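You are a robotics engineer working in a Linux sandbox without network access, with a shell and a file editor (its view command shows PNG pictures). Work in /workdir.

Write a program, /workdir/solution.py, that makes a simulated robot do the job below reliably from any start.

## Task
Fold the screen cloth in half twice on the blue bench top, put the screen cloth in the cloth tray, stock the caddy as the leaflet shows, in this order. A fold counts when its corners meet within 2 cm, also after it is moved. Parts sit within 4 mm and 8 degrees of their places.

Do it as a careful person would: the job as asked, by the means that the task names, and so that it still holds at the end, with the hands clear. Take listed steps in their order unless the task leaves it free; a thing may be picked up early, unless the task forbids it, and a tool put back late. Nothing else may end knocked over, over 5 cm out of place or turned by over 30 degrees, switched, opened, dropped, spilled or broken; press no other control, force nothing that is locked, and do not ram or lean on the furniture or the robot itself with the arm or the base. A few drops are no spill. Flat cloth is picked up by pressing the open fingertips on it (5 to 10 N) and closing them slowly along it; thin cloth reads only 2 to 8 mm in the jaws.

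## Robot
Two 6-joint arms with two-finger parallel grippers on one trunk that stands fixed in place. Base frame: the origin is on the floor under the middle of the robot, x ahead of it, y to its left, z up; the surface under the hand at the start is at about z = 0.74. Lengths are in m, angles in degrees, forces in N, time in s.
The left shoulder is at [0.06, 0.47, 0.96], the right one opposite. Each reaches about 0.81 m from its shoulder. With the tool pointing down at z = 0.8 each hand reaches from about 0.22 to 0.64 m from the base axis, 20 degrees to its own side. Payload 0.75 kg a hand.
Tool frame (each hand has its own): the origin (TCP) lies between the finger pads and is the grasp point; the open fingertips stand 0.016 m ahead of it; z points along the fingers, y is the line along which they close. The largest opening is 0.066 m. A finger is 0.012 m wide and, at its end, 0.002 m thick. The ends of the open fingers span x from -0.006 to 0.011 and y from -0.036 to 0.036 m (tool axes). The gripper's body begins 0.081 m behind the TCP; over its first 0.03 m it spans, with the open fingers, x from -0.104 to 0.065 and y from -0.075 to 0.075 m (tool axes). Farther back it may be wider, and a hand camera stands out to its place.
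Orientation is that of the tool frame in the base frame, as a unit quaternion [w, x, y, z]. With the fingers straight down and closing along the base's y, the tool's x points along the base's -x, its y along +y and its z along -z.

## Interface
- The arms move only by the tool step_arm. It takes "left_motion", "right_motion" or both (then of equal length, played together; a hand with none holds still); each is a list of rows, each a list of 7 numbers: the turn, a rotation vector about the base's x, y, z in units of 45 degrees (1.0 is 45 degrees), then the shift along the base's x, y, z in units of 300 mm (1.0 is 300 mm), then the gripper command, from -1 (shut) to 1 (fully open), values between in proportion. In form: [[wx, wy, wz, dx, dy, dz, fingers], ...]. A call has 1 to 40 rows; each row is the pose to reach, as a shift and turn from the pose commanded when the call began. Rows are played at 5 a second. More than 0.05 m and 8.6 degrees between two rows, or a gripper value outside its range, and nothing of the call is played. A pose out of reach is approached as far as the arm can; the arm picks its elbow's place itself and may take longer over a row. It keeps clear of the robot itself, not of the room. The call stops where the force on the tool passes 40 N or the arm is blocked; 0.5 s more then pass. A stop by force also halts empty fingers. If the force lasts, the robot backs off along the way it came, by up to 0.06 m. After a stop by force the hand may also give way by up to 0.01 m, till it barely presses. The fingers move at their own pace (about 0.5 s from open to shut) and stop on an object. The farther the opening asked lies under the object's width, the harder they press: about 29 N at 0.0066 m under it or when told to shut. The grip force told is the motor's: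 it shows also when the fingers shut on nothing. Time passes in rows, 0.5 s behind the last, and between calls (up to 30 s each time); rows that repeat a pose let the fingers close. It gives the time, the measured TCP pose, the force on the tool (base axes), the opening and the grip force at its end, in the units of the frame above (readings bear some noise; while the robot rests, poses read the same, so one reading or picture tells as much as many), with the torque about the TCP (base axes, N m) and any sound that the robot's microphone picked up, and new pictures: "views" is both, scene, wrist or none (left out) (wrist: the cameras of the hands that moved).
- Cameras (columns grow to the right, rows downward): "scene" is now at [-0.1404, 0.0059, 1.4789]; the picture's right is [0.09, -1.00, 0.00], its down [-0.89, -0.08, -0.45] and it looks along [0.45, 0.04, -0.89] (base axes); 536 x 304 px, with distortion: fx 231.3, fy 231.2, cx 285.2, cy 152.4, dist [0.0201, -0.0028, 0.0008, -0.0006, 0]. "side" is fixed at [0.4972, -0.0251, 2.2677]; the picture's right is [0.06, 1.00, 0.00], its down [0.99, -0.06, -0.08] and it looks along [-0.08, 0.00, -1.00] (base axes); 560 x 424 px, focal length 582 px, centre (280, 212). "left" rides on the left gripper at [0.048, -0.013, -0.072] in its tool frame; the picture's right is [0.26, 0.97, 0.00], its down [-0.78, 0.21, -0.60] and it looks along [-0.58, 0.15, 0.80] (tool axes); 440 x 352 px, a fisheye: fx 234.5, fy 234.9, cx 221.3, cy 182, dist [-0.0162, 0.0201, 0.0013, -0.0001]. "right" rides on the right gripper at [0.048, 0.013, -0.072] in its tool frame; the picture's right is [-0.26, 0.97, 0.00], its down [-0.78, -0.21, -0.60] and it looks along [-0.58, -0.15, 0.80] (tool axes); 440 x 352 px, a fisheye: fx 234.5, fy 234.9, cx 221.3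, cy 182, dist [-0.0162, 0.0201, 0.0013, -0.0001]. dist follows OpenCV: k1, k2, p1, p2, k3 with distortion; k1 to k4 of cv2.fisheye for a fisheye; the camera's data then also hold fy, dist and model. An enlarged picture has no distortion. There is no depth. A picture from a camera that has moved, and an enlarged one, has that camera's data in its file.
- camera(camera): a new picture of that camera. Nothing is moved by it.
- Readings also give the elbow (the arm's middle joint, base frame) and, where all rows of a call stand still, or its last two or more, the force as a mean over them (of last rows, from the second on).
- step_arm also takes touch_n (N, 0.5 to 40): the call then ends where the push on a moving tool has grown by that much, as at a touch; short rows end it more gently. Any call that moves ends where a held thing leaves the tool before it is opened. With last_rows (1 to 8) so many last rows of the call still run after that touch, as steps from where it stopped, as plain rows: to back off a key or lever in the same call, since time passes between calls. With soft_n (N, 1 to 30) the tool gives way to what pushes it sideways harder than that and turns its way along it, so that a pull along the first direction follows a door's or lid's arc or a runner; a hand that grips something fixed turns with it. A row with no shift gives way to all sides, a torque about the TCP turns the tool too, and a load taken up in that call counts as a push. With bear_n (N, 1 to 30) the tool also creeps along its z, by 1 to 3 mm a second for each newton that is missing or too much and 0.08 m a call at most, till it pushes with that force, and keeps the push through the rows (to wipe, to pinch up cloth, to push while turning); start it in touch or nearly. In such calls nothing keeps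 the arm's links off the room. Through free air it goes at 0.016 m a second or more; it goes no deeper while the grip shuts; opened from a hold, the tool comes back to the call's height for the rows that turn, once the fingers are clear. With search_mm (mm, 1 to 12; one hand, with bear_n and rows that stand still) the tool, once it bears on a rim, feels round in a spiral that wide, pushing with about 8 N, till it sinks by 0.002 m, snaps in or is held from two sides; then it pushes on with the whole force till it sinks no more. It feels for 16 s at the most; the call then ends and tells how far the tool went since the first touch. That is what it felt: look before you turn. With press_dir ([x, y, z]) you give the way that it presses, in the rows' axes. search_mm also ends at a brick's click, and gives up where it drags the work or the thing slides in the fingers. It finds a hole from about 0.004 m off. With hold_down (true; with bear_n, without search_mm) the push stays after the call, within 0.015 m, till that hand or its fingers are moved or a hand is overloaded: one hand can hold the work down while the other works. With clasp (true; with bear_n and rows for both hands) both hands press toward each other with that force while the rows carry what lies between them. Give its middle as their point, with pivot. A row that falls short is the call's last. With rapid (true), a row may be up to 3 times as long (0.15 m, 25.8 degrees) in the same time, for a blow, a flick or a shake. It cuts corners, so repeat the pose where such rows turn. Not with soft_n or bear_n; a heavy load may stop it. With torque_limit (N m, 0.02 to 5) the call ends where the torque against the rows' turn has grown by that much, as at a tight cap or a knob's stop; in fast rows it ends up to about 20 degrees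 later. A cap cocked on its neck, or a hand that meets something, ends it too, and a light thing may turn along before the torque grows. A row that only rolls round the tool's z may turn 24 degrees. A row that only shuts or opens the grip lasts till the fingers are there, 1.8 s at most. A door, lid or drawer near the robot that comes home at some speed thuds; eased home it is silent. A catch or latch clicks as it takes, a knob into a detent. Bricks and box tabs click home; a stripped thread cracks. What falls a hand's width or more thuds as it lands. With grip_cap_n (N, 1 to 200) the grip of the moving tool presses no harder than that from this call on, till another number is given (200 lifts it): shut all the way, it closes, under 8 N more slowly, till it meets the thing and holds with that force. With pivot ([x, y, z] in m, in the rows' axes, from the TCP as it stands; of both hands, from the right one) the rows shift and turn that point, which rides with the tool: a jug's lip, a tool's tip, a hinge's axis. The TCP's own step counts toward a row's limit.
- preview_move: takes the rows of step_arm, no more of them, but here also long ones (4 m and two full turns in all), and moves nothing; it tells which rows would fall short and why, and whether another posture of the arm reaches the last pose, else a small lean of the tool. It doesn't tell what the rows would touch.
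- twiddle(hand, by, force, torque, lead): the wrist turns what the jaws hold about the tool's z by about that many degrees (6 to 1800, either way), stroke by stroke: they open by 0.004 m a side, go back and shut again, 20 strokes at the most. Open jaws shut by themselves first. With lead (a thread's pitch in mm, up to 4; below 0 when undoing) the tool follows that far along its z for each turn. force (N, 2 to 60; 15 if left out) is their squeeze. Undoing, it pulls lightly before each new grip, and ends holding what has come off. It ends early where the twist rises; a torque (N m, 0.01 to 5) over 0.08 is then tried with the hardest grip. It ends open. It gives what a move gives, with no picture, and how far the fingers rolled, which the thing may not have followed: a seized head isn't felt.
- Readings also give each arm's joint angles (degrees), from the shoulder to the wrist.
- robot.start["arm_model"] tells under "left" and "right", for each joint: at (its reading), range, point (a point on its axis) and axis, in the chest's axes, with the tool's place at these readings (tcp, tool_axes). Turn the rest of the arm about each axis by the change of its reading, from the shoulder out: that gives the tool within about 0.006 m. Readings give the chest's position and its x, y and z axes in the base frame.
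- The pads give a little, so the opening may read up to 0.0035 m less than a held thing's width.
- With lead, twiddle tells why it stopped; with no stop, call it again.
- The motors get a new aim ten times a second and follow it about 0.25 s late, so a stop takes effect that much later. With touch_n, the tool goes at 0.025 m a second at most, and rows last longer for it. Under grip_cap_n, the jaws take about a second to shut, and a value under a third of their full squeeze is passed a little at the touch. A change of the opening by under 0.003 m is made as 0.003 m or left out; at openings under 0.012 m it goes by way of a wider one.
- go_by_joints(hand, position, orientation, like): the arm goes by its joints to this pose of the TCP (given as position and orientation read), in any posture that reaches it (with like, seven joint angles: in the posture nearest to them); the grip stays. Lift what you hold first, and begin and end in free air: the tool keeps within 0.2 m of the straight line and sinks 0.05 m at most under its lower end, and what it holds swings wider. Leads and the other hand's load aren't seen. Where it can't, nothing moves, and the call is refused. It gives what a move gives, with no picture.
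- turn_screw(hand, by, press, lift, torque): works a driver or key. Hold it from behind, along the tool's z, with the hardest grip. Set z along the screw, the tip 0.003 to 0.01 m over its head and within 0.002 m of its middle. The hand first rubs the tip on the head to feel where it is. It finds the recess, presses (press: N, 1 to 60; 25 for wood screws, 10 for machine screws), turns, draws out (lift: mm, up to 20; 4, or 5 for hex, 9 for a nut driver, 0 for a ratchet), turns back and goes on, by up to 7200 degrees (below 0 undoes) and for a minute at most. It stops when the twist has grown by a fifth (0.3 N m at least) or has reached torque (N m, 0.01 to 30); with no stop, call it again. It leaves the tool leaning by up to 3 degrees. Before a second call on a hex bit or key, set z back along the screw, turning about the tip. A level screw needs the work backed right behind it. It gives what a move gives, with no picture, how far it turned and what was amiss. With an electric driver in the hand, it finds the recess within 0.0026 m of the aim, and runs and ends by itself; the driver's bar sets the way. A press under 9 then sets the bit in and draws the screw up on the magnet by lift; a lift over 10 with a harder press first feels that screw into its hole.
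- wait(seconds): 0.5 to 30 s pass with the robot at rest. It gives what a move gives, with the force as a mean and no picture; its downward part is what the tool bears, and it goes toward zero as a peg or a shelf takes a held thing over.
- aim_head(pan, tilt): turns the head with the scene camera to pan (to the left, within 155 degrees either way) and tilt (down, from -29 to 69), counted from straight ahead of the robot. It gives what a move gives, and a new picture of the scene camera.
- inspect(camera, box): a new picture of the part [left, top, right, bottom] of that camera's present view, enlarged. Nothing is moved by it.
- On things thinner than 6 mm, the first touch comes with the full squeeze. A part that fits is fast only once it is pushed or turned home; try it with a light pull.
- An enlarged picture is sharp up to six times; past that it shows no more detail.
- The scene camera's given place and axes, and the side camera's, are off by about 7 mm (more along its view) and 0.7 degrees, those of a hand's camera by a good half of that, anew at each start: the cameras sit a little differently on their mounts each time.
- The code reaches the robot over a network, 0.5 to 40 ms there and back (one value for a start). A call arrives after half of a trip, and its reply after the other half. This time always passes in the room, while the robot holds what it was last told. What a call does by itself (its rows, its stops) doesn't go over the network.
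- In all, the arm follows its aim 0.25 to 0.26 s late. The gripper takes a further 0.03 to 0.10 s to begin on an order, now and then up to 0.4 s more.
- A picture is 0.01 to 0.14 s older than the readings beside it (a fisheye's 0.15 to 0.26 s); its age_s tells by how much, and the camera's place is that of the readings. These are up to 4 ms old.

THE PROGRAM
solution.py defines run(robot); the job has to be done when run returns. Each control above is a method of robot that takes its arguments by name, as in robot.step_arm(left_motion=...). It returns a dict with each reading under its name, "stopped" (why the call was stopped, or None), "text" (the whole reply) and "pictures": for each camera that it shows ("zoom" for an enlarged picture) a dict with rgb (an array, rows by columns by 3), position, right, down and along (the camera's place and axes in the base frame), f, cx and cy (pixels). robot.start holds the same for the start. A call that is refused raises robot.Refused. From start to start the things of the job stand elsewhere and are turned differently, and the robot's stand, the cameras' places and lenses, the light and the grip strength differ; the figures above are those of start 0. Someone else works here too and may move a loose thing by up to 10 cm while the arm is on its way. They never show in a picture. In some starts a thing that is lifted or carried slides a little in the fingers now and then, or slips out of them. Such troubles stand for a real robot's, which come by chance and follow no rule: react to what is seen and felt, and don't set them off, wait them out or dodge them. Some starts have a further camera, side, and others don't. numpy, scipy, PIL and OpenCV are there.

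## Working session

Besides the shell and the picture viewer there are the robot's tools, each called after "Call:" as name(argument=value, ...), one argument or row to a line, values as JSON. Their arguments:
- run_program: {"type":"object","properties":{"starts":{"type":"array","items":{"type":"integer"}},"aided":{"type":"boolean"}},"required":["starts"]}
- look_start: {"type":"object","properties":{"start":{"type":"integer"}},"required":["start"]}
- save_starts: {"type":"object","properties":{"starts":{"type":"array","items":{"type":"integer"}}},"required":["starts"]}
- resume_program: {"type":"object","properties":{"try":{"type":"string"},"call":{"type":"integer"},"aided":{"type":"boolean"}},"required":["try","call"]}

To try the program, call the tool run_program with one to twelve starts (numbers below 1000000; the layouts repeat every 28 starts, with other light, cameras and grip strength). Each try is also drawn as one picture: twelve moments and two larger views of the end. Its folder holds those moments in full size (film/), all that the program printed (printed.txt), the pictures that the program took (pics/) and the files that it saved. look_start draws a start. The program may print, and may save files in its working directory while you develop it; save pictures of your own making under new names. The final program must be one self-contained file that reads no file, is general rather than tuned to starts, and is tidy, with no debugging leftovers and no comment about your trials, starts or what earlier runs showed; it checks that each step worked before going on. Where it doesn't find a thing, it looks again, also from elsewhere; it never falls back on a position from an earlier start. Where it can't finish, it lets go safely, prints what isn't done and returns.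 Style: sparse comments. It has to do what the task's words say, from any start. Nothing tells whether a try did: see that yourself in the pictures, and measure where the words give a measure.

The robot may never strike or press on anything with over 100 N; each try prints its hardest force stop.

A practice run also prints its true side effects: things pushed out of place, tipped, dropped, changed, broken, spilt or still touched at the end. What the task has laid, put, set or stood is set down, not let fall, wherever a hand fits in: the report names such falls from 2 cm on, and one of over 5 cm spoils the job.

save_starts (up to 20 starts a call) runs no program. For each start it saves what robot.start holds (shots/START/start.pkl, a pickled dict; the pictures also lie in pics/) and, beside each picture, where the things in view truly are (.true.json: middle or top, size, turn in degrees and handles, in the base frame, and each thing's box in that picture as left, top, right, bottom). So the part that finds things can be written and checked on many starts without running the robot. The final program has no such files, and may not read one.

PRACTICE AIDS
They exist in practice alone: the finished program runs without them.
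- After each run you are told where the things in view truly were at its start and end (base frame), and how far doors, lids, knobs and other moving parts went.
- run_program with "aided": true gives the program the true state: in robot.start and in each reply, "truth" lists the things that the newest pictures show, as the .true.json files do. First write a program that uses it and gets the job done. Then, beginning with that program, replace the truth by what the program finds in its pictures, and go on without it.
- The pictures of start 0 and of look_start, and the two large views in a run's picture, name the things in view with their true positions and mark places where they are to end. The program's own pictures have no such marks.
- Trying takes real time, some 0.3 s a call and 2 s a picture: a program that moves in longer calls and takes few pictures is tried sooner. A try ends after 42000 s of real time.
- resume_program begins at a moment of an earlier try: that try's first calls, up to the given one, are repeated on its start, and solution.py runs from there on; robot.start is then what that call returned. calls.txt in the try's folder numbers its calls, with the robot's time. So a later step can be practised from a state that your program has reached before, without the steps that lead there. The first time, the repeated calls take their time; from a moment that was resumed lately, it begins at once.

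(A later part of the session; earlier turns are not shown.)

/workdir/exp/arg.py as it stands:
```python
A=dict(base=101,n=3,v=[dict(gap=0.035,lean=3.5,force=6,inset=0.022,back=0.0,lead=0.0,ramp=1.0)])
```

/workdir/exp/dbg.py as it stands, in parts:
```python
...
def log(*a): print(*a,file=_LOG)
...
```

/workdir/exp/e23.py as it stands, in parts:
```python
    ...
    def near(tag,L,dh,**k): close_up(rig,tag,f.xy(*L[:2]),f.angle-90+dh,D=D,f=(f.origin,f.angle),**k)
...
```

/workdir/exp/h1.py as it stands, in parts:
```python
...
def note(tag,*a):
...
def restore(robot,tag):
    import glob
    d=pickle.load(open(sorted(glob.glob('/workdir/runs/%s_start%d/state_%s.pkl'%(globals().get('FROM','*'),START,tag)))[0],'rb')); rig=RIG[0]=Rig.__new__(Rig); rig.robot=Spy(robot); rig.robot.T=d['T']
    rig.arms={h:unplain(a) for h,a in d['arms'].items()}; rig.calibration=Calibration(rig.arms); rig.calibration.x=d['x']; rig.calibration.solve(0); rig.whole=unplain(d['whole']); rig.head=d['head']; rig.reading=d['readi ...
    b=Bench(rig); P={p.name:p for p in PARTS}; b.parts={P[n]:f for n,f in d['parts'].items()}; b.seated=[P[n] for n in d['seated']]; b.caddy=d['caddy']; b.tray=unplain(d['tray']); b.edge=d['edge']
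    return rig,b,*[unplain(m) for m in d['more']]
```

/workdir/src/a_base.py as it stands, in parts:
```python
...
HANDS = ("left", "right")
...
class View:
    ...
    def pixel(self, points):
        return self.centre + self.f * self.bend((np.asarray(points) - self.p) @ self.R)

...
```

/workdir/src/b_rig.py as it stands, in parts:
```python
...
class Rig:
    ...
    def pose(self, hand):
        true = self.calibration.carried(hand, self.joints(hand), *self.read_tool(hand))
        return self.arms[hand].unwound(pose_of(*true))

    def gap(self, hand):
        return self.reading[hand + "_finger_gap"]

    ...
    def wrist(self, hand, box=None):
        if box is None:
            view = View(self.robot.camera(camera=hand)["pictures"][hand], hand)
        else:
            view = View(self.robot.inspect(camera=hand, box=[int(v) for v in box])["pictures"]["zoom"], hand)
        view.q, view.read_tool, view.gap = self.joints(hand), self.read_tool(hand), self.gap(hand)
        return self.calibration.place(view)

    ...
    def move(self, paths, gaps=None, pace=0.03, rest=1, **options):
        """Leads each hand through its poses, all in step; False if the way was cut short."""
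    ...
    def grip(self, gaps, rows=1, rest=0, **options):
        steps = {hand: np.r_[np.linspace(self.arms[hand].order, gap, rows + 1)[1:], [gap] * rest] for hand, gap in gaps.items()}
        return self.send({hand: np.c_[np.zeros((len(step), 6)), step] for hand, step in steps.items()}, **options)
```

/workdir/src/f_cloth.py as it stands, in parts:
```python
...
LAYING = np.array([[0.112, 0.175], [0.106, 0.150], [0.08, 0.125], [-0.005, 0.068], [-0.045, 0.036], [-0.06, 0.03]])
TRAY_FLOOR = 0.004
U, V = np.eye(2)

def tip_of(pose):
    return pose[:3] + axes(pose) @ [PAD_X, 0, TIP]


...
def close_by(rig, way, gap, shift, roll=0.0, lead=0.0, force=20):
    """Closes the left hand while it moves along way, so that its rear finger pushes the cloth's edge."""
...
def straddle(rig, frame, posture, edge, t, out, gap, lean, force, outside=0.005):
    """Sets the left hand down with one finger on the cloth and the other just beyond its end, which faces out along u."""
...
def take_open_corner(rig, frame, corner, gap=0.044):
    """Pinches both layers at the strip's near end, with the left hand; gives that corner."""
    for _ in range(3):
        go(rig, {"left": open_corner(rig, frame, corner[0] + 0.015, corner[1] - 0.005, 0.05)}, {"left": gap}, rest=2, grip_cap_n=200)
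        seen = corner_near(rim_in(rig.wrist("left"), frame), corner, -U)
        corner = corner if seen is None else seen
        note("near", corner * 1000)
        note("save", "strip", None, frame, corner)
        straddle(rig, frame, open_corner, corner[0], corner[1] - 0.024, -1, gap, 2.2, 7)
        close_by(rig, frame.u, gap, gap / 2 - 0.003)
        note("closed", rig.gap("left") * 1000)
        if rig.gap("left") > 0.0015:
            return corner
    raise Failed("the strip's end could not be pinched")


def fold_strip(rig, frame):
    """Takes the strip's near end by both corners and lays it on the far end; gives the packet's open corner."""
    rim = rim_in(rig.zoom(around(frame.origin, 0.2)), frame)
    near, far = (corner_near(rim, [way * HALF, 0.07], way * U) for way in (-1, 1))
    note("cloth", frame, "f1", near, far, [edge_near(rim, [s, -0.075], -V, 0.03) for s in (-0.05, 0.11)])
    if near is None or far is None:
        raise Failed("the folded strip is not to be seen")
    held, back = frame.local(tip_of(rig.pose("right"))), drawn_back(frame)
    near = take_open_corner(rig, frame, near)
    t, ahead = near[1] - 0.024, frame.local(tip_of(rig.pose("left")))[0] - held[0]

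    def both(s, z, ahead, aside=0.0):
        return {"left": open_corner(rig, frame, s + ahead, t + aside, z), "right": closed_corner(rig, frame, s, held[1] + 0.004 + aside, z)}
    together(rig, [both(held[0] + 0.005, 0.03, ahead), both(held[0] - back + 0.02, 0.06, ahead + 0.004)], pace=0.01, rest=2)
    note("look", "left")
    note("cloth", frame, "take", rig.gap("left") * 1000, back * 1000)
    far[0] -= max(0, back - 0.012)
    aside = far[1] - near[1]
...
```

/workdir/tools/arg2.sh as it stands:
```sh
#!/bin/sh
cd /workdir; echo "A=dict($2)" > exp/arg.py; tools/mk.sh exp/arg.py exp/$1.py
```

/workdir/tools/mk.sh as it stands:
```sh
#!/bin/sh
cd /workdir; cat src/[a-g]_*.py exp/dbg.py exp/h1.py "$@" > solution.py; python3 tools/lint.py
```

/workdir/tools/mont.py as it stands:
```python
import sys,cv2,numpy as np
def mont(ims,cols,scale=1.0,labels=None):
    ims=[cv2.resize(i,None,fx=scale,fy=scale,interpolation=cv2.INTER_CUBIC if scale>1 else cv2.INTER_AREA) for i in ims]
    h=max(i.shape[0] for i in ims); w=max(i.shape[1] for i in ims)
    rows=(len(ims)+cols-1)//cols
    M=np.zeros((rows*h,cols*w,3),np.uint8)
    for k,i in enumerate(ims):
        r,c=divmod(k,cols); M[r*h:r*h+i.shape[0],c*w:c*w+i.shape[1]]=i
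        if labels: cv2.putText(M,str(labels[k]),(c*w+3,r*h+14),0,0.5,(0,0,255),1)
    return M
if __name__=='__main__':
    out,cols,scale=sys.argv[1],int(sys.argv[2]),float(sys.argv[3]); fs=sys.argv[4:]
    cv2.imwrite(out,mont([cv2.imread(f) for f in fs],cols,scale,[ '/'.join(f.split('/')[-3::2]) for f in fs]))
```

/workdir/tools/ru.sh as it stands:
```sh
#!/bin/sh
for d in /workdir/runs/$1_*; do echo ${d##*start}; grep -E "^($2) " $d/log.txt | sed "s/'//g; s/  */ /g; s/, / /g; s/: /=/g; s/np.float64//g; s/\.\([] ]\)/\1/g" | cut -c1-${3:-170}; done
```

Call:
resume_program(
  try="084_start198",
  call=59,
  aided=true,
)

```text
start 198: the program ran to its end; ended at 115 s after 15 calls; force stops 0; side effects: cs cloth is still touched; picture: runs/101_start198/film.png
truly, at the start (base frame, m): screen cloth middle [0.481, -0.008, 0.741], its own corners [[0.313, 0.12, 0.741], [0.352, -0.175, 0.741], [0.647, -0.131, 0.742], [0.608, 0.154, 0.741]], 100% lying open; blue bench top top [0.585, -0.025, 0.74], turned -90.0 degrees; cloth tray inside top [0.435, 0.31, 0.744], turned -90.0 degrees; cleaning caddy middle [0.577, -0.279, 0.754], turned -90.0 degrees; solvent bottle middle [0.414, -0.362, 0.793], turned -158.0 degrees; screen spray middle [0.302, -0.28, 0.794], turned 130.0 degrees; finger cot tube middle [0.563, -0.492, 0.775], turned -1.0 degrees; air blower middle [0.291, -0.413, 0.794], turned 99.0 degrees; swab tube middle [0.467, -0.485, 0.783], turned -121.0 degrees; lens brush middle [0.428, -0.276, 0.78], turned -69.0 degrees; inspection torch middle [0.362, -0.579, 0.782], turned 43.0 degrees; sticker tub middle [0.374, -0.207, 0.769], turned -63.0 degrees; cloth tray middle [0.435, 0.31, 0.752], turned -90.0 degrees
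truly, at the end (base frame, m): screen cloth middle [0.407, 0.08, 0.745], its own corners [[0.555, 0.147, 0.741], [0.286, 0.142, 0.794], [0.265, 0.152, 0.741], [0.559, 0.134, 0.742]], 50% lying open; blue bench top top [0.585, -0.025, 0.74], turned -90.0 degrees; cloth tray inside top [0.435, 0.31, 0.744], turned -90.0 degrees; cleaning caddy middle [0.577, -0.279, 0.754], turned -90.0 degrees; solvent bottle middle [0.414, -0.362, 0.793], turned -158.0 degrees; screen spray middle [0.302, -0.28, 0.794], turned 130.0 degrees; finger cot tube middle [0.563, -0.492, 0.775], turned -1.0 degrees; air blower middle [0.291, -0.413, 0.794], turned 99.0 degrees; swab tube middle [0.467, -0.485, 0.783], turned -121.0 degrees; lens brush middle [0.428, -0.276, 0.78], turned -69.0 degrees; inspection torch middle [0.362, -0.579, 0.782], turned 43.0 degrees; sticker tub middle [0.374, -0.207, 0.769], turned -63.0 degrees; cloth tray middle [0.435, 0.31, 0.752], turned -90.0 degrees
```

Call:
resume_program(
  try="084_start200",
  call=76,
  aided=true,
)

```text
start 200: the program ran to its end; ended at 149 s after 14 calls; force stops 0; side effects: cs cloth is still touched; picture: runs/102_start200/film.png
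truly, at the start (base frame, m): screen cloth middle [0.408, 0.162, 0.741], its own corners [[0.249, 0.301, 0.741], [0.268, 0.004, 0.741], [0.566, 0.028, 0.742], [0.545, 0.316, 0.741]], 100% lying open; blue bench top top [0.535, 0.125, 0.74], turned -90.0 degrees; cloth tray inside top [0.385, 0.46, 0.744], turned -90.0 degrees; cleaning caddy middle [0.465, -0.237, 0.754], turned -92.0 degrees; solvent bottle middle [0.212, -0.112, 0.793], turned -21.0 degrees; screen spray middle [0.48, -0.032, 0.794], turned -90.0 degrees; finger cot tube middle [0.293, -0.414, 0.775], turned 147.0 degrees; air blower middle [0.338, -0.203, 0.794], turned -84.0 degrees; swab tube middle [0.289, -0.329, 0.783], turned 60.0 degrees; lens brush middle [0.314, -0.14, 0.78], turned -93.0 degrees; inspection torch middle [0.256, -0.038, 0.782], turned 156.0 degrees; sticker tub middle [0.225, -0.371, 0.769], turned -43.0 degrees; leaflet middle [0.702, -0.089, 0.873], turned -78.0 degrees; cloth tray middle [0.385, 0.46, 0.752], turned -90.0 degrees
truly, at the end (base frame, m): screen cloth middle [0.422, 0.112, 0.746], its own corners [[0.517, 0.244, 0.742], [0.288, 0.11, 0.789], [0.263, 0.1, 0.741], [0.525, 0.236, 0.742]], 50% lying open; blue bench top top [0.535, 0.125, 0.74], turned -90.0 degrees; cloth tray inside top [0.385, 0.46, 0.744], turned -90.0 degrees; cleaning caddy middle [0.465, -0.237, 0.754], turned -92.0 degrees; solvent bottle middle [0.212, -0.112, 0.793], turned -21.0 degrees; screen spray middle [0.553, -0.42, 0.794], turned -130.0 degrees; finger cot tube middle [0.293, -0.414, 0.775], turned 147.0 degrees; air blower middle [0.338, -0.203, 0.794], turned -84.0 degrees; swab tube middle [0.289, -0.329, 0.783], turned 60.0 degrees; lens brush middle [0.314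, -0.14, 0.78], turned -93.0 degrees; inspection torch middle [0.256, -0.038, 0.782], turned 156.0 degrees; sticker tub middle [0.225, -0.371, 0.769], turned -43.0 degrees; leaflet middle [0.702, -0.089, 0.873], turned -78.0 degrees; cloth tray middle [0.385, 0.46, 0.752], turned -90.0 degrees
```

Call:
resume_program(
  try="084_start207",
  call=61,
  aided=true,
)

```text
start 207: the program ran to its end; ended at 118 s after 15 calls; force stops 0; side effects: cs cloth is still touched; picture: runs/103_start207/film.png
truly, at the start (base frame, m): screen cloth middle [0.395, 0.195, 0.741], its own corners [[0.235, 0.333, 0.741], [0.256, 0.036, 0.741], [0.554, 0.062, 0.742], [0.531, 0.35, 0.741]], 100% lying open; blue bench top top [0.535, 0.175, 0.74], turned -90.0 degrees; cloth tray inside top [0.385, 0.51, 0.744], turned -90.0 degrees; cleaning caddy middle [0.422, -0.049, 0.754], turned -177.0 degrees; solvent bottle middle [0.464, -0.297, 0.793], turned -41.0 degrees; screen spray middle [0.249, -0.109, 0.794], turned -102.0 degrees; finger cot tube middle [0.285, -0.393, 0.775], turned -169.0 degrees; air blower middle [0.25, -0.183, 0.794], turned -151.0 degrees; swab tube middle [0.261, -0.28, 0.783], turned -174.0 degrees; lens brush middle [0.224, -0.006, 0.78], turned 94.0 degrees; inspection torch middle [0.389, -0.315, 0.782], turned -103.0 degrees; sticker tub middle [0.361, -0.199, 0.769], turned 160.0 degrees; cloth tray middle [0.385, 0.51, 0.752], turned -90.0 degrees
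truly, at the end (base frame, m): screen cloth middle [0.412, 0.128, 0.747], its own corners [[0.544, 0.222, 0.741], [0.283, 0.17, 0.785], [0.284, 0.17, 0.783], [0.548, 0.212, 0.742]], 48% lying open; blue bench top top [0.535, 0.175, 0.74], turned -90.0 degrees; cloth tray inside top [0.385, 0.51, 0.744], turned -90.0 degrees; cleaning caddy middle [0.422, -0.049, 0.754], turned -177.0 degrees; solvent bottle middle [0.464, -0.297, 0.793], turned -41.0 degrees; screen spray middle [0.249, -0.109, 0.794], turned -102.0 degrees; finger cot tube middle [0.285, -0.393, 0.775], turned -169.0 degrees; air blower middle [0.25, -0.183, 0.794], turned -151.0 degrees; swab tube middle [0.261, -0.28, 0.783], turned -174.0 degrees; lens brush middle [0.224, -0.006, 0.78], turned 94.0 degrees; inspection torch middle [0.389, -0.315, 0.782], turned -103.0 degrees; sticker tub middle [0.361, -0.199, 0.769], turned 160.0 degrees; cloth tray middle [0.385, 0.51, 0.752], turned -90.0 degrees; leaflet middle [0.702, -0.072, 0.873], turned -94.0 degrees
```

```bash
cd /workdir && for r in 101 102 103; do tools/ru.sh $r 'N land|harder|C|STOP|down|closed' 130; done; python3 tools/mont.py v/a.png 3 0.7 $(for r in 101 102 103; do for t in d c l; do ls runs/${r}_*/t_$t.png; done; done)
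```

```text
198
N land #6 [-5.4 4.2] None 3.1 4.0
down # 6 left [ 0.271 0.139 0.759 -94.7 21.696 3.986] gap 0.0352 F [-3.0 5.2 10.4] 0.1
closed # 11 left [ 0.283 0.137 0.76 -95.531 22.074 4.74 ] gap 0.0022 F [-11.7 5.8 14.5] 20.2
C take #14 (-5 13 -1) (22 -9 53) c3,c2 (145 60) (-149 61) 2.2 2.2
200
N land #5 [-6.1 4 ] -6.5 3.5 3.6
down # 5 left [ 0.282 0.09 0.759 -65.855 21.902 3.638] gap 0.0356 F [-4.8 6.3 11.2] 0.5
closed # 10 left [ 0.294 0.095 0.761 -66.565 22.348 4.739] gap 0.0024 F [-2.1 0.8 9.2] 20.2
C take #13 (-4 11 0) (27 -2 48) c3,c2 (140 69) (-155 58) 2.4 2.4
207
N land #6 [-6.4 5.4] -6.4 3.2 3.9
down # 6 left [ 0.269 0.162 0.759 -84.677 21.95 3.939] gap 0.0358 F [-6.5 11.9 18.6] 1.4
closed # 11 left [ 0.283 0.16 0.76 -84.998 22.399 4.58 ] gap 0.0034 F [-9.5 5.2 14.0] 16.8
C take #14 (-3 10 -1) (-1 0 2) c3,c2 (141 61) (-127 56) 3.4 3.3
```

View /workdir/v/a.png

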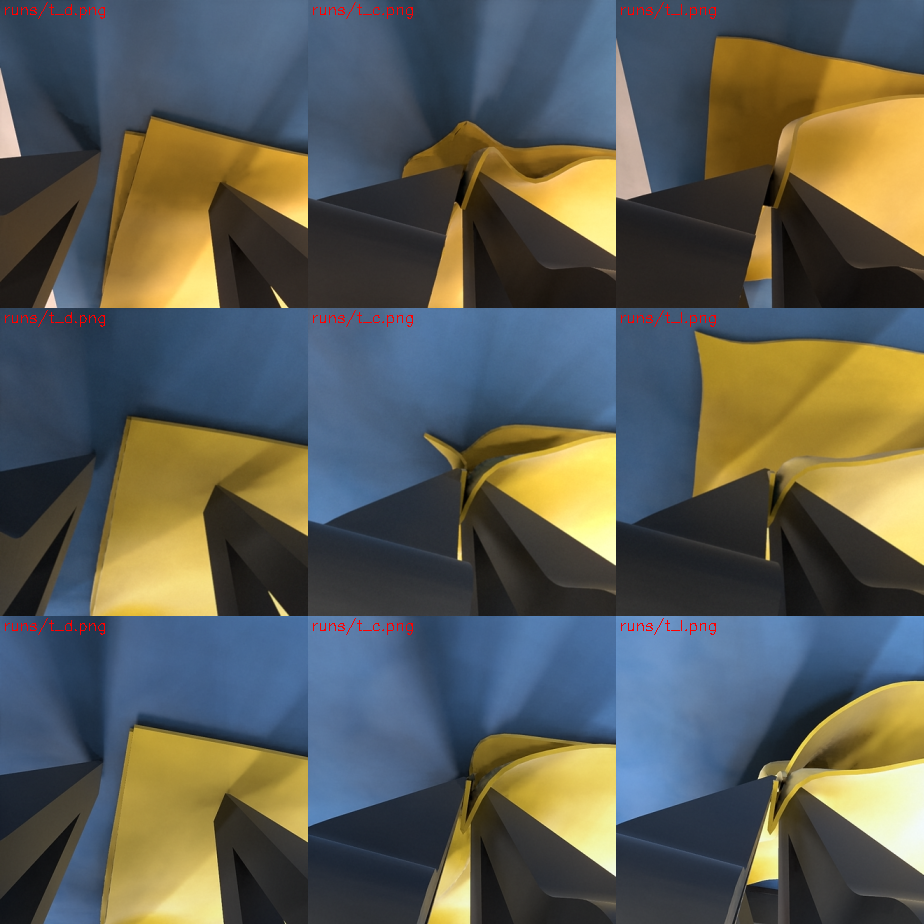

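```bash
cd /workdir && cat > exp/e52.py <<'E'
FROM='084'
RUN=int(os.getcwd().split('/')[-1].split('_')[0])
if 'v' in A: A=dict(A,**A['v'][((RUN-A['base'])//A.get('n',3))%len(A['v'])]); log('VAR',{k:v for k,v in A.items() if k not in('v','base','n')})
def tips(rig,tag):
    v=rig.wrist('left'); p=v.pixel(tip_of(rig.pose('left'))); h=75
    z=rig.wrist('left',[p[0]-h*1.25,p[1]-h*1.1,p[0]+h*1.25,p[1]+h*.9]); cv2.imwrite('t_%s.png'%tag,z.rgb[...,::-1].astype(np.uint8))
def run(robot):
    rig,bench,frame,corner=restore(robot,'strip'); gap=A.get('gap',0.044)
    straddle(rig, frame, open_corner, corner[0], corner[1] - A.get('inset',0.024), -1, gap, A.get('lean',2.2), A.get('force',7),A.get('outside',0.005))
    shift=gap/2-A.get('back',0.003)
    close_by(rig, frame.u, gap, shift,A.get('ramp',0),A.get('lead',0),A.get('cap',20)); tips(rig,'c')
    g0=rig.gap('left'); note('cloth',frame,'take',g0*1000)
    if g0>0.008 and A.get('again'):
        for k in range(2):
            rig.grip({'left':g0+A['again']},rest=1); rig.grip({'left':0.0},rest=2,grip_cap_n=200); log('again',rig.gap('left'))
            if rig.gap('left')<0.007: break
    elif g0>0.008: rig.grip({'left':0.0},rest=3,grip_cap_n=200); log('harder',rig.gap('left'),rig.reading['left_grip_force'])
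    tips(rig,'d')
    P={h:rig.pose(h) for h in HANDS}
    rig.move({h:[p+[*frame.u*0.005,0.025 if h=='left' else 0.017,0,0,0],p+[*frame.u*-0.02,0.055 if h=='left' else 0.047,0,0,0]] for h,p in P.items()},pace=0.01); tips(rig,'l')
    note('cloth',frame,'take',g0*1000,rig.gap('left')*1000)
E
tools/arg2.sh e52 "base=104,n=3,again=0.006,v=[dict(lean=2.6,force=6,outside=0.011,back=0.0,lead=0.007),dict(lean=2.4,force=11,back=0.0,lead=0.003)]"
```

```text
(no output)
```

Call:
resume_program(
  try="084_start198",
  call=59,
  aided=true,
)

```text
start 198: the program ran to its end; ended at 115 s after 15 calls; force stops 0; side effects: cs cloth is still touched; picture: runs/104_start198/film.png
truly, at the start (base frame, m): screen cloth middle [0.481, -0.008, 0.741], its own corners [[0.313, 0.12, 0.741], [0.352, -0.175, 0.741], [0.647, -0.131, 0.742], [0.608, 0.154, 0.741]], 100% lying open; blue bench top top [0.585, -0.025, 0.74], turned -90.0 degrees; cloth tray inside top [0.435, 0.31, 0.744], turned -90.0 degrees; cleaning caddy middle [0.577, -0.279, 0.754], turned -90.0 degrees; solvent bottle middle [0.414, -0.362, 0.793], turned -158.0 degrees; screen spray middle [0.302, -0.28, 0.794], turned 130.0 degrees; finger cot tube middle [0.563, -0.492, 0.775], turned -1.0 degrees; air blower middle [0.291, -0.413, 0.794], turned 99.0 degrees; swab tube middle [0.467, -0.485, 0.783], turned -121.0 degrees; lens brush middle [0.428, -0.276, 0.78], turned -69.0 degrees; inspection torch middle [0.362, -0.579, 0.782], turned 43.0 degrees; sticker tub middle [0.374, -0.207, 0.769], turned -63.0 degrees; cloth tray middle [0.435, 0.31, 0.752], turned -90.0 degrees
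truly, at the end (base frame, m): screen cloth middle [0.385, 0.08, 0.757], its own corners [[0.535, 0.142, 0.741], [0.276, 0.151, 0.806], [0.277, 0.146, 0.796], [0.533, 0.136, 0.741]], 47% lying open; blue bench top top [0.585, -0.025, 0.74], turned -90.0 degrees; cloth tray inside top [0.435, 0.31, 0.744], turned -90.0 degrees; cleaning caddy middle [0.577, -0.279, 0.754], turned -90.0 degrees; solvent bottle middle [0.414, -0.362, 0.793], turned -158.0 degrees; screen spray middle [0.302, -0.28, 0.794], turned 130.0 degrees; finger cot tube middle [0.563, -0.492, 0.775], turned -1.0 degrees; air blower middle [0.291, -0.413, 0.794], turned 99.0 degrees; swab tube middle [0.467, -0.485, 0.783], turned -121.0 degrees; lens brush middle [0.428, -0.276, 0.78], turned -69.0 degrees; inspection torch middle [0.362, -0.579, 0.782], turned 43.0 degrees; sticker tub middle [0.374, -0.207, 0.769], turned -63.0 degrees; cloth tray middle [0.435, 0.31, 0.752], turned -90.0 degrees
```

Call:
resume_program(
  try="084_start200",
  call=76,
  aided=true,
)

```text
start 200: the program ran to its end; ended at 157 s after 19 calls; force stops 0; side effects: cs cloth is still touched; picture: runs/105_start200/film.png
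truly, at the start (base frame, m): screen cloth middle [0.408, 0.162, 0.741], its own corners [[0.249, 0.301, 0.741], [0.268, 0.004, 0.741], [0.566, 0.028, 0.742], [0.545, 0.316, 0.741]], 100% lying open; blue bench top top [0.535, 0.125, 0.74], turned -90.0 degrees; cloth tray inside top [0.385, 0.46, 0.744], turned -90.0 degrees; cleaning caddy middle [0.465, -0.237, 0.754], turned -92.0 degrees; solvent bottle middle [0.212, -0.112, 0.793], turned -21.0 degrees; screen spray middle [0.48, -0.032, 0.794], turned -90.0 degrees; finger cot tube middle [0.293, -0.414, 0.775], turned 147.0 degrees; air blower middle [0.338, -0.203, 0.794], turned -84.0 degrees; swab tube middle [0.289, -0.329, 0.783], turned 60.0 degrees; lens brush middle [0.314, -0.14, 0.78], turned -93.0 degrees; inspection torch middle [0.256, -0.038, 0.782], turned 156.0 degrees; sticker tub middle [0.225, -0.371, 0.769], turned -43.0 degrees; leaflet middle [0.702, -0.089, 0.873], turned -78.0 degrees; cloth tray middle [0.385, 0.46, 0.752], turned -90.0 degrees
truly, at the end (base frame, m): screen cloth middle [0.4, 0.103, 0.756], its own corners [[0.497, 0.233, 0.742], [0.269, 0.108, 0.815], [0.267, 0.104, 0.796], [0.5, 0.227, 0.741]], 48% lying open; blue bench top top [0.535, 0.125, 0.74], turned -90.0 degrees; cloth tray inside top [0.385, 0.46, 0.744], turned -90.0 degrees; cleaning caddy middle [0.465, -0.237, 0.754], turned -92.0 degrees; solvent bottle middle [0.212, -0.112, 0.793], turned -21.0 degrees; screen spray middle [0.553, -0.42, 0.794], turned -130.0 degrees; finger cot tube middle [0.293, -0.414, 0.775], turned 147.0 degrees; air blower middle [0.338, -0.203, 0.794], turned -84.0 degrees; swab tube middle [0.289, -0.329, 0.783], turned 60.0 degrees; lens brush middle [0.314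, -0.14, 0.78], turned -93.0 degrees; inspection torch middle [0.256, -0.038, 0.782], turned 156.0 degrees; sticker tub middle [0.225, -0.371, 0.769], turned -43.0 degrees; leaflet middle [0.702, -0.089, 0.873], turned -78.0 degrees; cloth tray middle [0.385, 0.46, 0.752], turned -90.0 degrees
```

Call:
resume_program(
  try="084_start207",
  call=61,
  aided=true,
)

```text
start 207: the program ran to its end; ended at 132 s after 19 calls; force stops 0; side effects: cs cloth is still touched; picture: runs/106_start207/film.png
truly, at the start (base frame, m): screen cloth middle [0.395, 0.195, 0.741], its own corners [[0.235, 0.333, 0.741], [0.256, 0.036, 0.741], [0.554, 0.062, 0.742], [0.531, 0.35, 0.741]], 100% lying open; blue bench top top [0.535, 0.175, 0.74], turned -90.0 degrees; cloth tray inside top [0.385, 0.51, 0.744], turned -90.0 degrees; cleaning caddy middle [0.422, -0.049, 0.754], turned -177.0 degrees; solvent bottle middle [0.464, -0.297, 0.793], turned -41.0 degrees; screen spray middle [0.249, -0.109, 0.794], turned -102.0 degrees; finger cot tube middle [0.285, -0.393, 0.775], turned -169.0 degrees; air blower middle [0.25, -0.183, 0.794], turned -151.0 degrees; swab tube middle [0.261, -0.28, 0.783], turned -174.0 degrees; lens brush middle [0.224, -0.006, 0.78], turned 94.0 degrees; inspection torch middle [0.389, -0.315, 0.782], turned -103.0 degrees; sticker tub middle [0.361, -0.199, 0.769], turned 160.0 degrees; cloth tray middle [0.385, 0.51, 0.752], turned -90.0 degrees
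truly, at the end (base frame, m): screen cloth middle [0.39, 0.121, 0.755], its own corners [[0.526, 0.209, 0.742], [0.276, 0.165, 0.8], [0.277, 0.165, 0.795], [0.526, 0.203, 0.741]], 47% lying open; blue bench top top [0.535, 0.175, 0.74], turned -90.0 degrees; cloth tray inside top [0.385, 0.51, 0.744], turned -90.0 degrees; cleaning caddy middle [0.422, -0.049, 0.754], turned -177.0 degrees; solvent bottle middle [0.464, -0.297, 0.793], turned -41.0 degrees; screen spray middle [0.249, -0.109, 0.794], turned -102.0 degrees; finger cot tube middle [0.285, -0.393, 0.775], turned -169.0 degrees; air blower middle [0.25, -0.183, 0.794], turned -151.0 degrees; swab tube middle [0.261, -0.28, 0.783], turned -174.0 degrees; lens brush middle [0.224, -0.006, 0.78], turned 94.0 degrees; inspection torch middle [0.389, -0.315, 0.782], turned -103.0 degrees; sticker tub middle [0.361, -0.199, 0.769], turned 160.0 degrees; cloth tray middle [0.385, 0.51, 0.752], turned -90.0 degrees; leaflet middle [0.702, -0.072, 0.873], turned -94.0 degrees
```

Call:
resume_program(
  try="084_start198",
  call=59,
  aided=true,
)

```text
start 198: the program ran to its end; ended at 116 s after 16 calls; force stops 0; side effects: cs cloth is still touched; picture: runs/107_start198/film.png
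truly, at the start (base frame, m): screen cloth middle [0.481, -0.008, 0.741], its own corners [[0.313, 0.12, 0.741], [0.352, -0.175, 0.741], [0.647, -0.131, 0.742], [0.608, 0.154, 0.741]], 100% lying open; blue bench top top [0.585, -0.025, 0.74], turned -90.0 degrees; cloth tray inside top [0.435, 0.31, 0.744], turned -90.0 degrees; cleaning caddy middle [0.577, -0.279, 0.754], turned -90.0 degrees; solvent bottle middle [0.414, -0.362, 0.793], turned -158.0 degrees; screen spray middle [0.302, -0.28, 0.794], turned 130.0 degrees; finger cot tube middle [0.563, -0.492, 0.775], turned -1.0 degrees; air blower middle [0.291, -0.413, 0.794], turned 99.0 degrees; swab tube middle [0.467, -0.485, 0.783], turned -121.0 degrees; lens brush middle [0.428, -0.276, 0.78], turned -69.0 degrees; inspection torch middle [0.362, -0.579, 0.782], turned 43.0 degrees; sticker tub middle [0.374, -0.207, 0.769], turned -63.0 degrees; cloth tray middle [0.435, 0.31, 0.752], turned -90.0 degrees
truly, at the end (base frame, m): screen cloth middle [0.386, 0.078, 0.757], its own corners [[0.535, 0.142, 0.741], [0.276, 0.15, 0.811], [0.279, 0.147, 0.795], [0.533, 0.135, 0.741]], 47% lying open; blue bench top top [0.585, -0.025, 0.74], turned -90.0 degrees; cloth tray inside top [0.435, 0.31, 0.744], turned -90.0 degrees; cleaning caddy middle [0.577, -0.279, 0.754], turned -90.0 degrees; solvent bottle middle [0.414, -0.362, 0.793], turned -158.0 degrees; screen spray middle [0.302, -0.28, 0.794], turned 130.0 degrees; finger cot tube middle [0.563, -0.492, 0.775], turned -1.0 degrees; air blower middle [0.291, -0.413, 0.794], turned 99.0 degrees; swab tube middle [0.467, -0.485, 0.783], turned -121.0 degrees; lens brush middle [0.428, -0.276, 0.78], turned -69.0 degrees; inspection torch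 middle [0.362, -0.579, 0.782], turned 43.0 degrees; sticker tub middle [0.374, -0.207, 0.769], turned -63.0 degrees; cloth tray middle [0.435, 0.31, 0.752], turned -90.0 degrees
```

Call:
resume_program(
  try="084_start200",
  call=76,
  aided=true,
)

```text
start 200: the program ran to its end; ended at 156 s after 20 calls; force stops 0; side effects: cs cloth is still touched; picture: runs/108_start200/film.png
truly, at the start (base frame, m): screen cloth middle [0.408, 0.162, 0.741], its own corners [[0.249, 0.301, 0.741], [0.268, 0.004, 0.741], [0.566, 0.028, 0.742], [0.545, 0.316, 0.741]], 100% lying open; blue bench top top [0.535, 0.125, 0.74], turned -90.0 degrees; cloth tray inside top [0.385, 0.46, 0.744], turned -90.0 degrees; cleaning caddy middle [0.465, -0.237, 0.754], turned -92.0 degrees; solvent bottle middle [0.212, -0.112, 0.793], turned -21.0 degrees; screen spray middle [0.48, -0.032, 0.794], turned -90.0 degrees; finger cot tube middle [0.293, -0.414, 0.775], turned 147.0 degrees; air blower middle [0.338, -0.203, 0.794], turned -84.0 degrees; swab tube middle [0.289, -0.329, 0.783], turned 60.0 degrees; lens brush middle [0.314, -0.14, 0.78], turned -93.0 degrees; inspection torch middle [0.256, -0.038, 0.782], turned 156.0 degrees; sticker tub middle [0.225, -0.371, 0.769], turned -43.0 degrees; leaflet middle [0.702, -0.089, 0.873], turned -78.0 degrees; cloth tray middle [0.385, 0.46, 0.752], turned -90.0 degrees
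truly, at the end (base frame, m): screen cloth middle [0.403, 0.101, 0.756], its own corners [[0.501, 0.231, 0.742], [0.273, 0.107, 0.804], [0.272, 0.107, 0.796], [0.503, 0.225, 0.741]], 47% lying open; blue bench top top [0.535, 0.125, 0.74], turned -90.0 degrees; cloth tray inside top [0.385, 0.46, 0.744], turned -90.0 degrees; cleaning caddy middle [0.465, -0.237, 0.754], turned -92.0 degrees; solvent bottle middle [0.212, -0.112, 0.793], turned -21.0 degrees; screen spray middle [0.553, -0.42, 0.794], turned -130.0 degrees; finger cot tube middle [0.293, -0.414, 0.775], turned 147.0 degrees; air blower middle [0.338, -0.203, 0.794], turned -84.0 degrees; swab tube middle [0.289, -0.329, 0.783], turned 60.0 degrees; lens brush middle [0.314, -0.14, 0.78], turned -93.0 degrees; inspection torch middle [0.256, -0.038, 0.782], turned 156.0 degrees; sticker tub middle [0.225, -0.371, 0.769], turned -43.0 degrees; leaflet middle [0.702, -0.089, 0.873], turned -78.0 degrees; cloth tray middle [0.385, 0.46, 0.752], turned -90.0 degrees
```

Call:
resume_program(
  try="084_start207",
  call=61,
  aided=true,
)

```text
start 207: the program ran to its end; ended at 125 s after 20 calls; force stops 0; side effects: cs cloth is still touched; picture: runs/109_start207/film.png
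truly, at the start (base frame, m): screen cloth middle [0.395, 0.195, 0.741], its own corners [[0.235, 0.333, 0.741], [0.256, 0.036, 0.741], [0.554, 0.062, 0.742], [0.531, 0.35, 0.741]], 100% lying open; blue bench top top [0.535, 0.175, 0.74], turned -90.0 degrees; cloth tray inside top [0.385, 0.51, 0.744], turned -90.0 degrees; cleaning caddy middle [0.422, -0.049, 0.754], turned -177.0 degrees; solvent bottle middle [0.464, -0.297, 0.793], turned -41.0 degrees; screen spray middle [0.249, -0.109, 0.794], turned -102.0 degrees; finger cot tube middle [0.285, -0.393, 0.775], turned -169.0 degrees; air blower middle [0.25, -0.183, 0.794], turned -151.0 degrees; swab tube middle [0.261, -0.28, 0.783], turned -174.0 degrees; lens brush middle [0.224, -0.006, 0.78], turned 94.0 degrees; inspection torch middle [0.389, -0.315, 0.782], turned -103.0 degrees; sticker tub middle [0.361, -0.199, 0.769], turned 160.0 degrees; cloth tray middle [0.385, 0.51, 0.752], turned -90.0 degrees
truly, at the end (base frame, m): screen cloth middle [0.389, 0.124, 0.757], its own corners [[0.523, 0.214, 0.742], [0.279, 0.168, 0.809], [0.281, 0.169, 0.799], [0.523, 0.207, 0.741]], 46% lying open; blue bench top top [0.535, 0.175, 0.74], turned -90.0 degrees; cloth tray inside top [0.385, 0.51, 0.744], turned -90.0 degrees; cleaning caddy middle [0.422, -0.049, 0.754], turned -177.0 degrees; solvent bottle middle [0.464, -0.297, 0.793], turned -41.0 degrees; screen spray middle [0.249, -0.109, 0.794], turned -102.0 degrees; finger cot tube middle [0.285, -0.393, 0.775], turned -169.0 degrees; air blower middle [0.25, -0.183, 0.794], turned -151.0 degrees; swab tube middle [0.261, -0.28, 0.783], turned -174.0 degrees; lens brush middle [0.224, -0.006, 0.78], turned 94.0 degrees; inspection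 torch middle [0.389, -0.315, 0.782], turned -103.0 degrees; sticker tub middle [0.361, -0.199, 0.769], turned 160.0 degrees; cloth tray middle [0.385, 0.51, 0.752], turned -90.0 degrees; leaflet middle [0.702, -0.072, 0.873], turned -94.0 degrees
```

```bash
cd /workdir && for r in 104 105 106 107 108 109; do tools/ru.sh $r 'N land|harder|again|C|STOP' 130; done; python3 tools/mont.py v/a.png 6 0.6 $(for r in 104 107 105 108 106 109; do for t in c d l; do ls runs/${r}_*/t_$t.png; done; done)
```

```text
198
N land #5 [-11.9 4 ] None 3.0 3.1
C take #8 (3 7 0) (-1 5 10) c3,c2 (146 60) (-118 56) 4.4
C take #14 (2 6 0) (-1 5 10) c3,c2 (119 61) (-137 56) 4.4 4.1
200
N land #5 [-11.7 2.1] -11.4 3.4 2.9
C take #8 (-0 7 1) (3 1 15) c3,c2 (143 68) (-130 61) 10.8
again 0.01
again 0.01
C take #18 (-0 7 1) (4 3 19) c3,c2 (113 71) (-150 60) 10.8 10.0
207
N land #5 [-12.1 5.9] -12.4 3.1 3.0
C take #8 (1 7 1) (-1 -1 3) c3,c2 (143 60) (-118 58) 8.1
again 0.0083
again 0.0058
C take #18 (1 6 1) (-1 0 5) c3,c2 (118 55) (-134 52) 8.1 5.4
198
N land #6 [-5.6 4.6] None 2.8 2.8
C take #9 (3 8 0) (-2 3 14) c3,c2 (146 59) (-118 58) 7.0
C take #15 (2 7 0) (-3 3 16) c3,c2 (119 60) (-135 57) 7.0 5.6
200
N land #6 [-6 4.7] None 3.3 2.4
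C take #9 (1 6 1) (-0 1 8) c3,c2 (142 68) (-125 60) 9.2
again 0.0078
again 0.0081
C take #19 (1 6 1) (1 -0 8) c3,c2 (115 68) (-144 60) 9.2 7.8
207
N land #6 [-7 5] -7.2 2.7 2.6
C take #9 (0 8 1) (-1 2 8) c3,c2 (144 59) (-118 59) 9.0
again 0.0083
again 0.0081
C take #19 (1 7 1) (-2 -1 10) c3,c2 (115 60) (-130 55) 9.0 3.7
```

View /workdir/v/a.png

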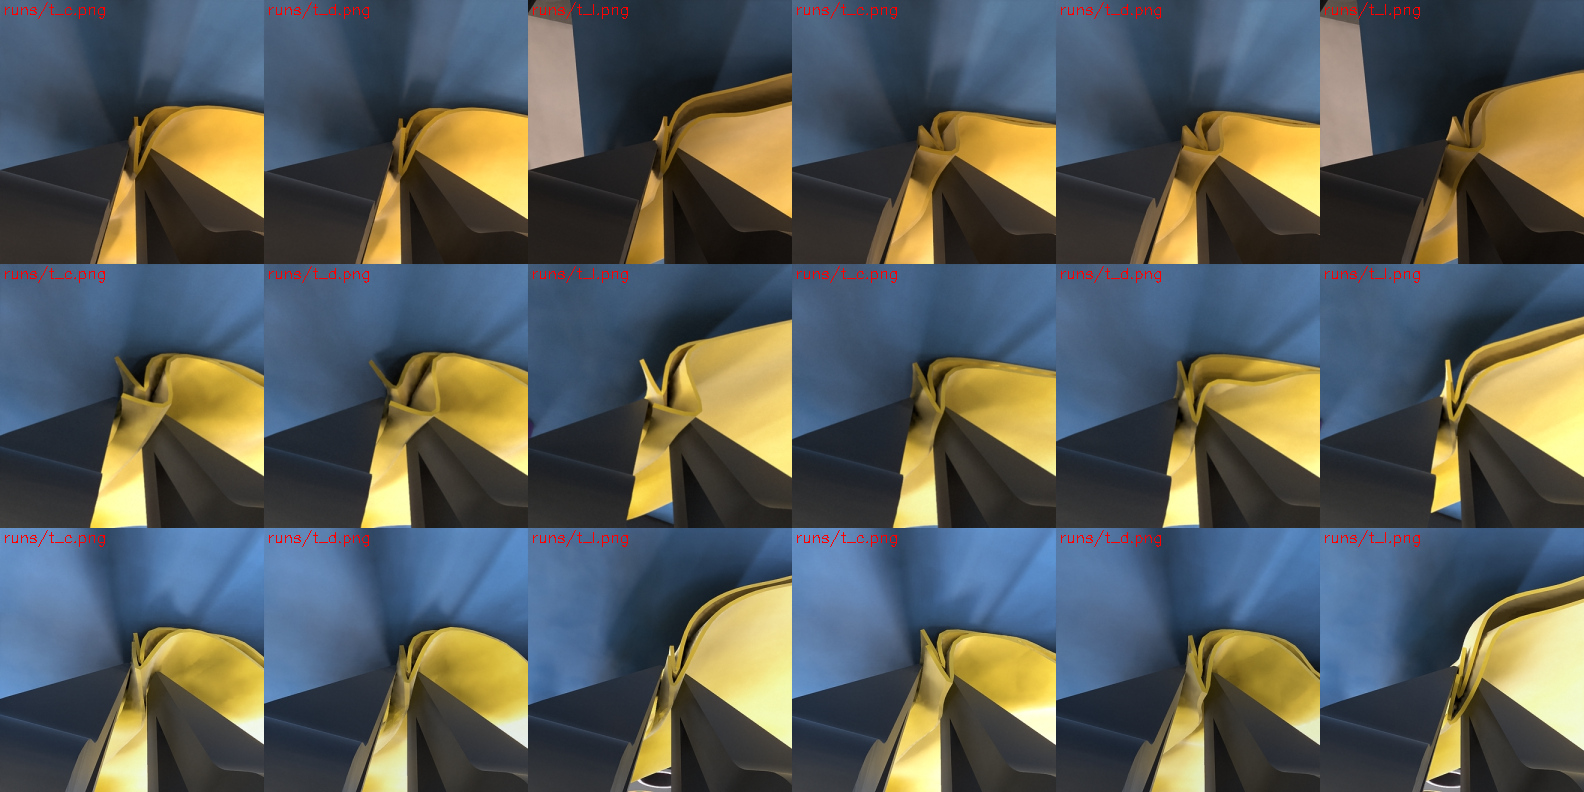

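```bash
cd /workdir && python3 - <<'E'
import re
p='src/f_cloth.py'; s=open(p).read()
s=s.replace('''        straddle(rig, frame, open_corner, corner[0], corner[1] - 0.024, -1, gap, 2.2, 7)
        close_by(rig, frame.u, gap, gap / 2 - 0.003)
        note("closed", rig.gap("left") * 1000)
''','''        straddle(rig, frame, open_corner, corner[0], corner[1] - INSET, -1, gap, 2.5, 9, 0.007)
        close_by(rig, frame.u, gap, gap / 2, lead=0.004)
        note("closed", rig.gap("left") * 1000)
        for _ in range(2):
            if rig.gap("left") > 0.0075:
                rig.grip({"left": rig.gap("left") + 0.006}, rest=1)
                rig.grip({"left": 0.0}, rest=2, grip_cap_n=200)
                note("again", rig.gap("left") * 1000)
''')
s=s.replace("t, ahead = near[1] - 0.024,","t, ahead = near[1] - INSET,").replace("TRAY_FLOOR = 0.004\n","INSET = 0.022\nTRAY_FLOOR = 0.004\n")
open(p,'w').write(s)
E
grep -E "web|slid|STOP|MOVED" runs/084_start193/log.txt runs/084_start221/log.txt | cut -c1-190 | head -30; ls runs/084_start193/s_0[2-6]*; ls shots | tr '\n' ' '
```

```text
runs/084_start193/log.txt:N web #43 22.9 [ -0. -25.]
runs/084_start193/log.txt:N slid #44 [-4.6 10.   8.2] [17.3, 18.1, -9.9] [-1.8, 2.1, 17.9]
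runs/084_start193/log.txt:N web #65 22.9 [ -0. -25.]
runs/084_start193/log.txt:N slid #66 [-5.5 12.  10.5] [17.9, 20.0, -10.1] [-5.5, 5.6, 15.9]
runs/084_start193/log.txt:N web #88 22.9 [ -0. -25.]
runs/084_start193/log.txt:N slid #89 [-5.1 10.   9.9] [16.6, 17.5, -9.3] [-3.2, 3.3, 17.7]
runs/084_start193/log.txt:N web #112 22.9 [ -0. -25.]
runs/084_start193/log.txt:N slid #113 [-3.7 12.5 11.4] [16.4, 18.9, -9.3] [-4.3, 2.8, 19.1]
runs/084_start221/log.txt:N web #43 23.0 [ -0. -25.]
runs/084_start221/log.txt:N slid #44 [-5.7  9.3  7.7] [15.1, 16.6, -10.7] [-2.7, 2.7, 18.9]
runs/084_start221/log.txt:N web #65 23.0 [ -0. -25.]
runs/084_start221/log.txt:N slid #66 [-5.6 10.5  9.6] [12.3, 16.5, -9.7] [-4.2, 3.9, 14.4]
runs/084_start221/log.txt:N web #88 23.0 [ -0. -25.]
runs/084_start221/log.txt:N slid #89 [-5.2 11.2  9.3] [16.2, 19.6, -11.2] [-3.5, 3.0, 17.1]
runs/084_start221/log.txt:N web #109 23.0 [ -0. -25.]
runs/084_start221/log.txt:N slid #110 [-5.  10.6  9.3] [15.0, 16.7, -10.3] [-5.1, 3.8, 12.5]
runs/084_start193/s_020l.png
runs/084_start193/s_022l.png
runs/084_start193/s_024l.png
runs/084_start193/s_026z.png
runs/084_start193/s_027z.png
runs/084_start193/s_029z.png
runs/084_start193/s_031r.png
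runs/084_start193/s_034z.png
runs/084_start193/s_045r.png
runs/084_start193/s_051z.png
runs/084_start193/s_053r.png
runs/084_start193/s_056z.png
runs/084_start193/s_067r.png
0 1 10 11 12 13 14 15 16 17 18 19 2 20 21 22 23 24 25 26 27 3 4 5 6 7 8 9 
```

```bash
cd /workdir && python3 - <<'E'
import cv2,numpy as np
fs=['034z','045r','056z','067r']
ims=[cv2.imread('runs/084_start193/s_%s.png'%f) for f in fs]
print([i.shape for i in ims])
E
python3 tools/mont.py v/a.png 2 1.4 runs/084_start193/s_{034z,045r,056z,067r}.png; ls runs/084_start193/s_0[7-9]* runs/084_start193/s_1[0-3]*; grep -n "" runs/084_start193/calls.txt | sed -n 30,46p
```

```text
[(306, 536, 3), (352, 440, 3), (306, 536, 3), (352, 440, 3)]
runs/084_start193/s_073z.png
runs/084_start193/s_075r.png
runs/084_start193/s_078z.png
runs/084_start193/s_090r.png
runs/084_start193/s_096z.png
runs/084_start193/s_098r.png
runs/084_start193/s_101z.png
runs/084_start193/s_114r.png
runs/084_start193/s_120z.png
runs/084_start193/s_122r.png
runs/084_start193/s_125z.png
runs/084_start193/s_127z.png
runs/084_start193/s_128l.png
runs/084_start193/s_129r.png
runs/084_start193/s_131z.png
30:30 47.9 s step_arm
31:31 47.9 s camera
32:32 52.2 s step_arm
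33:33 52.3 s camera
34:34 52.3 s inspect
35:35 56.9 s step_arm
36:36 60.6 s step_arm
37:37 61.5 s step_arm
38:38 62.2 s step_arm
39:39 62.9 s step_arm
40:40 63.7 s step_arm
41:41 68.6 s step_arm
42:42 71.8 s step_arm
43:43 74.3 s step_arm
44:44 77.3 s step_arm
45:45 77.3 s camera
46:46 78.8 s step_arm
```

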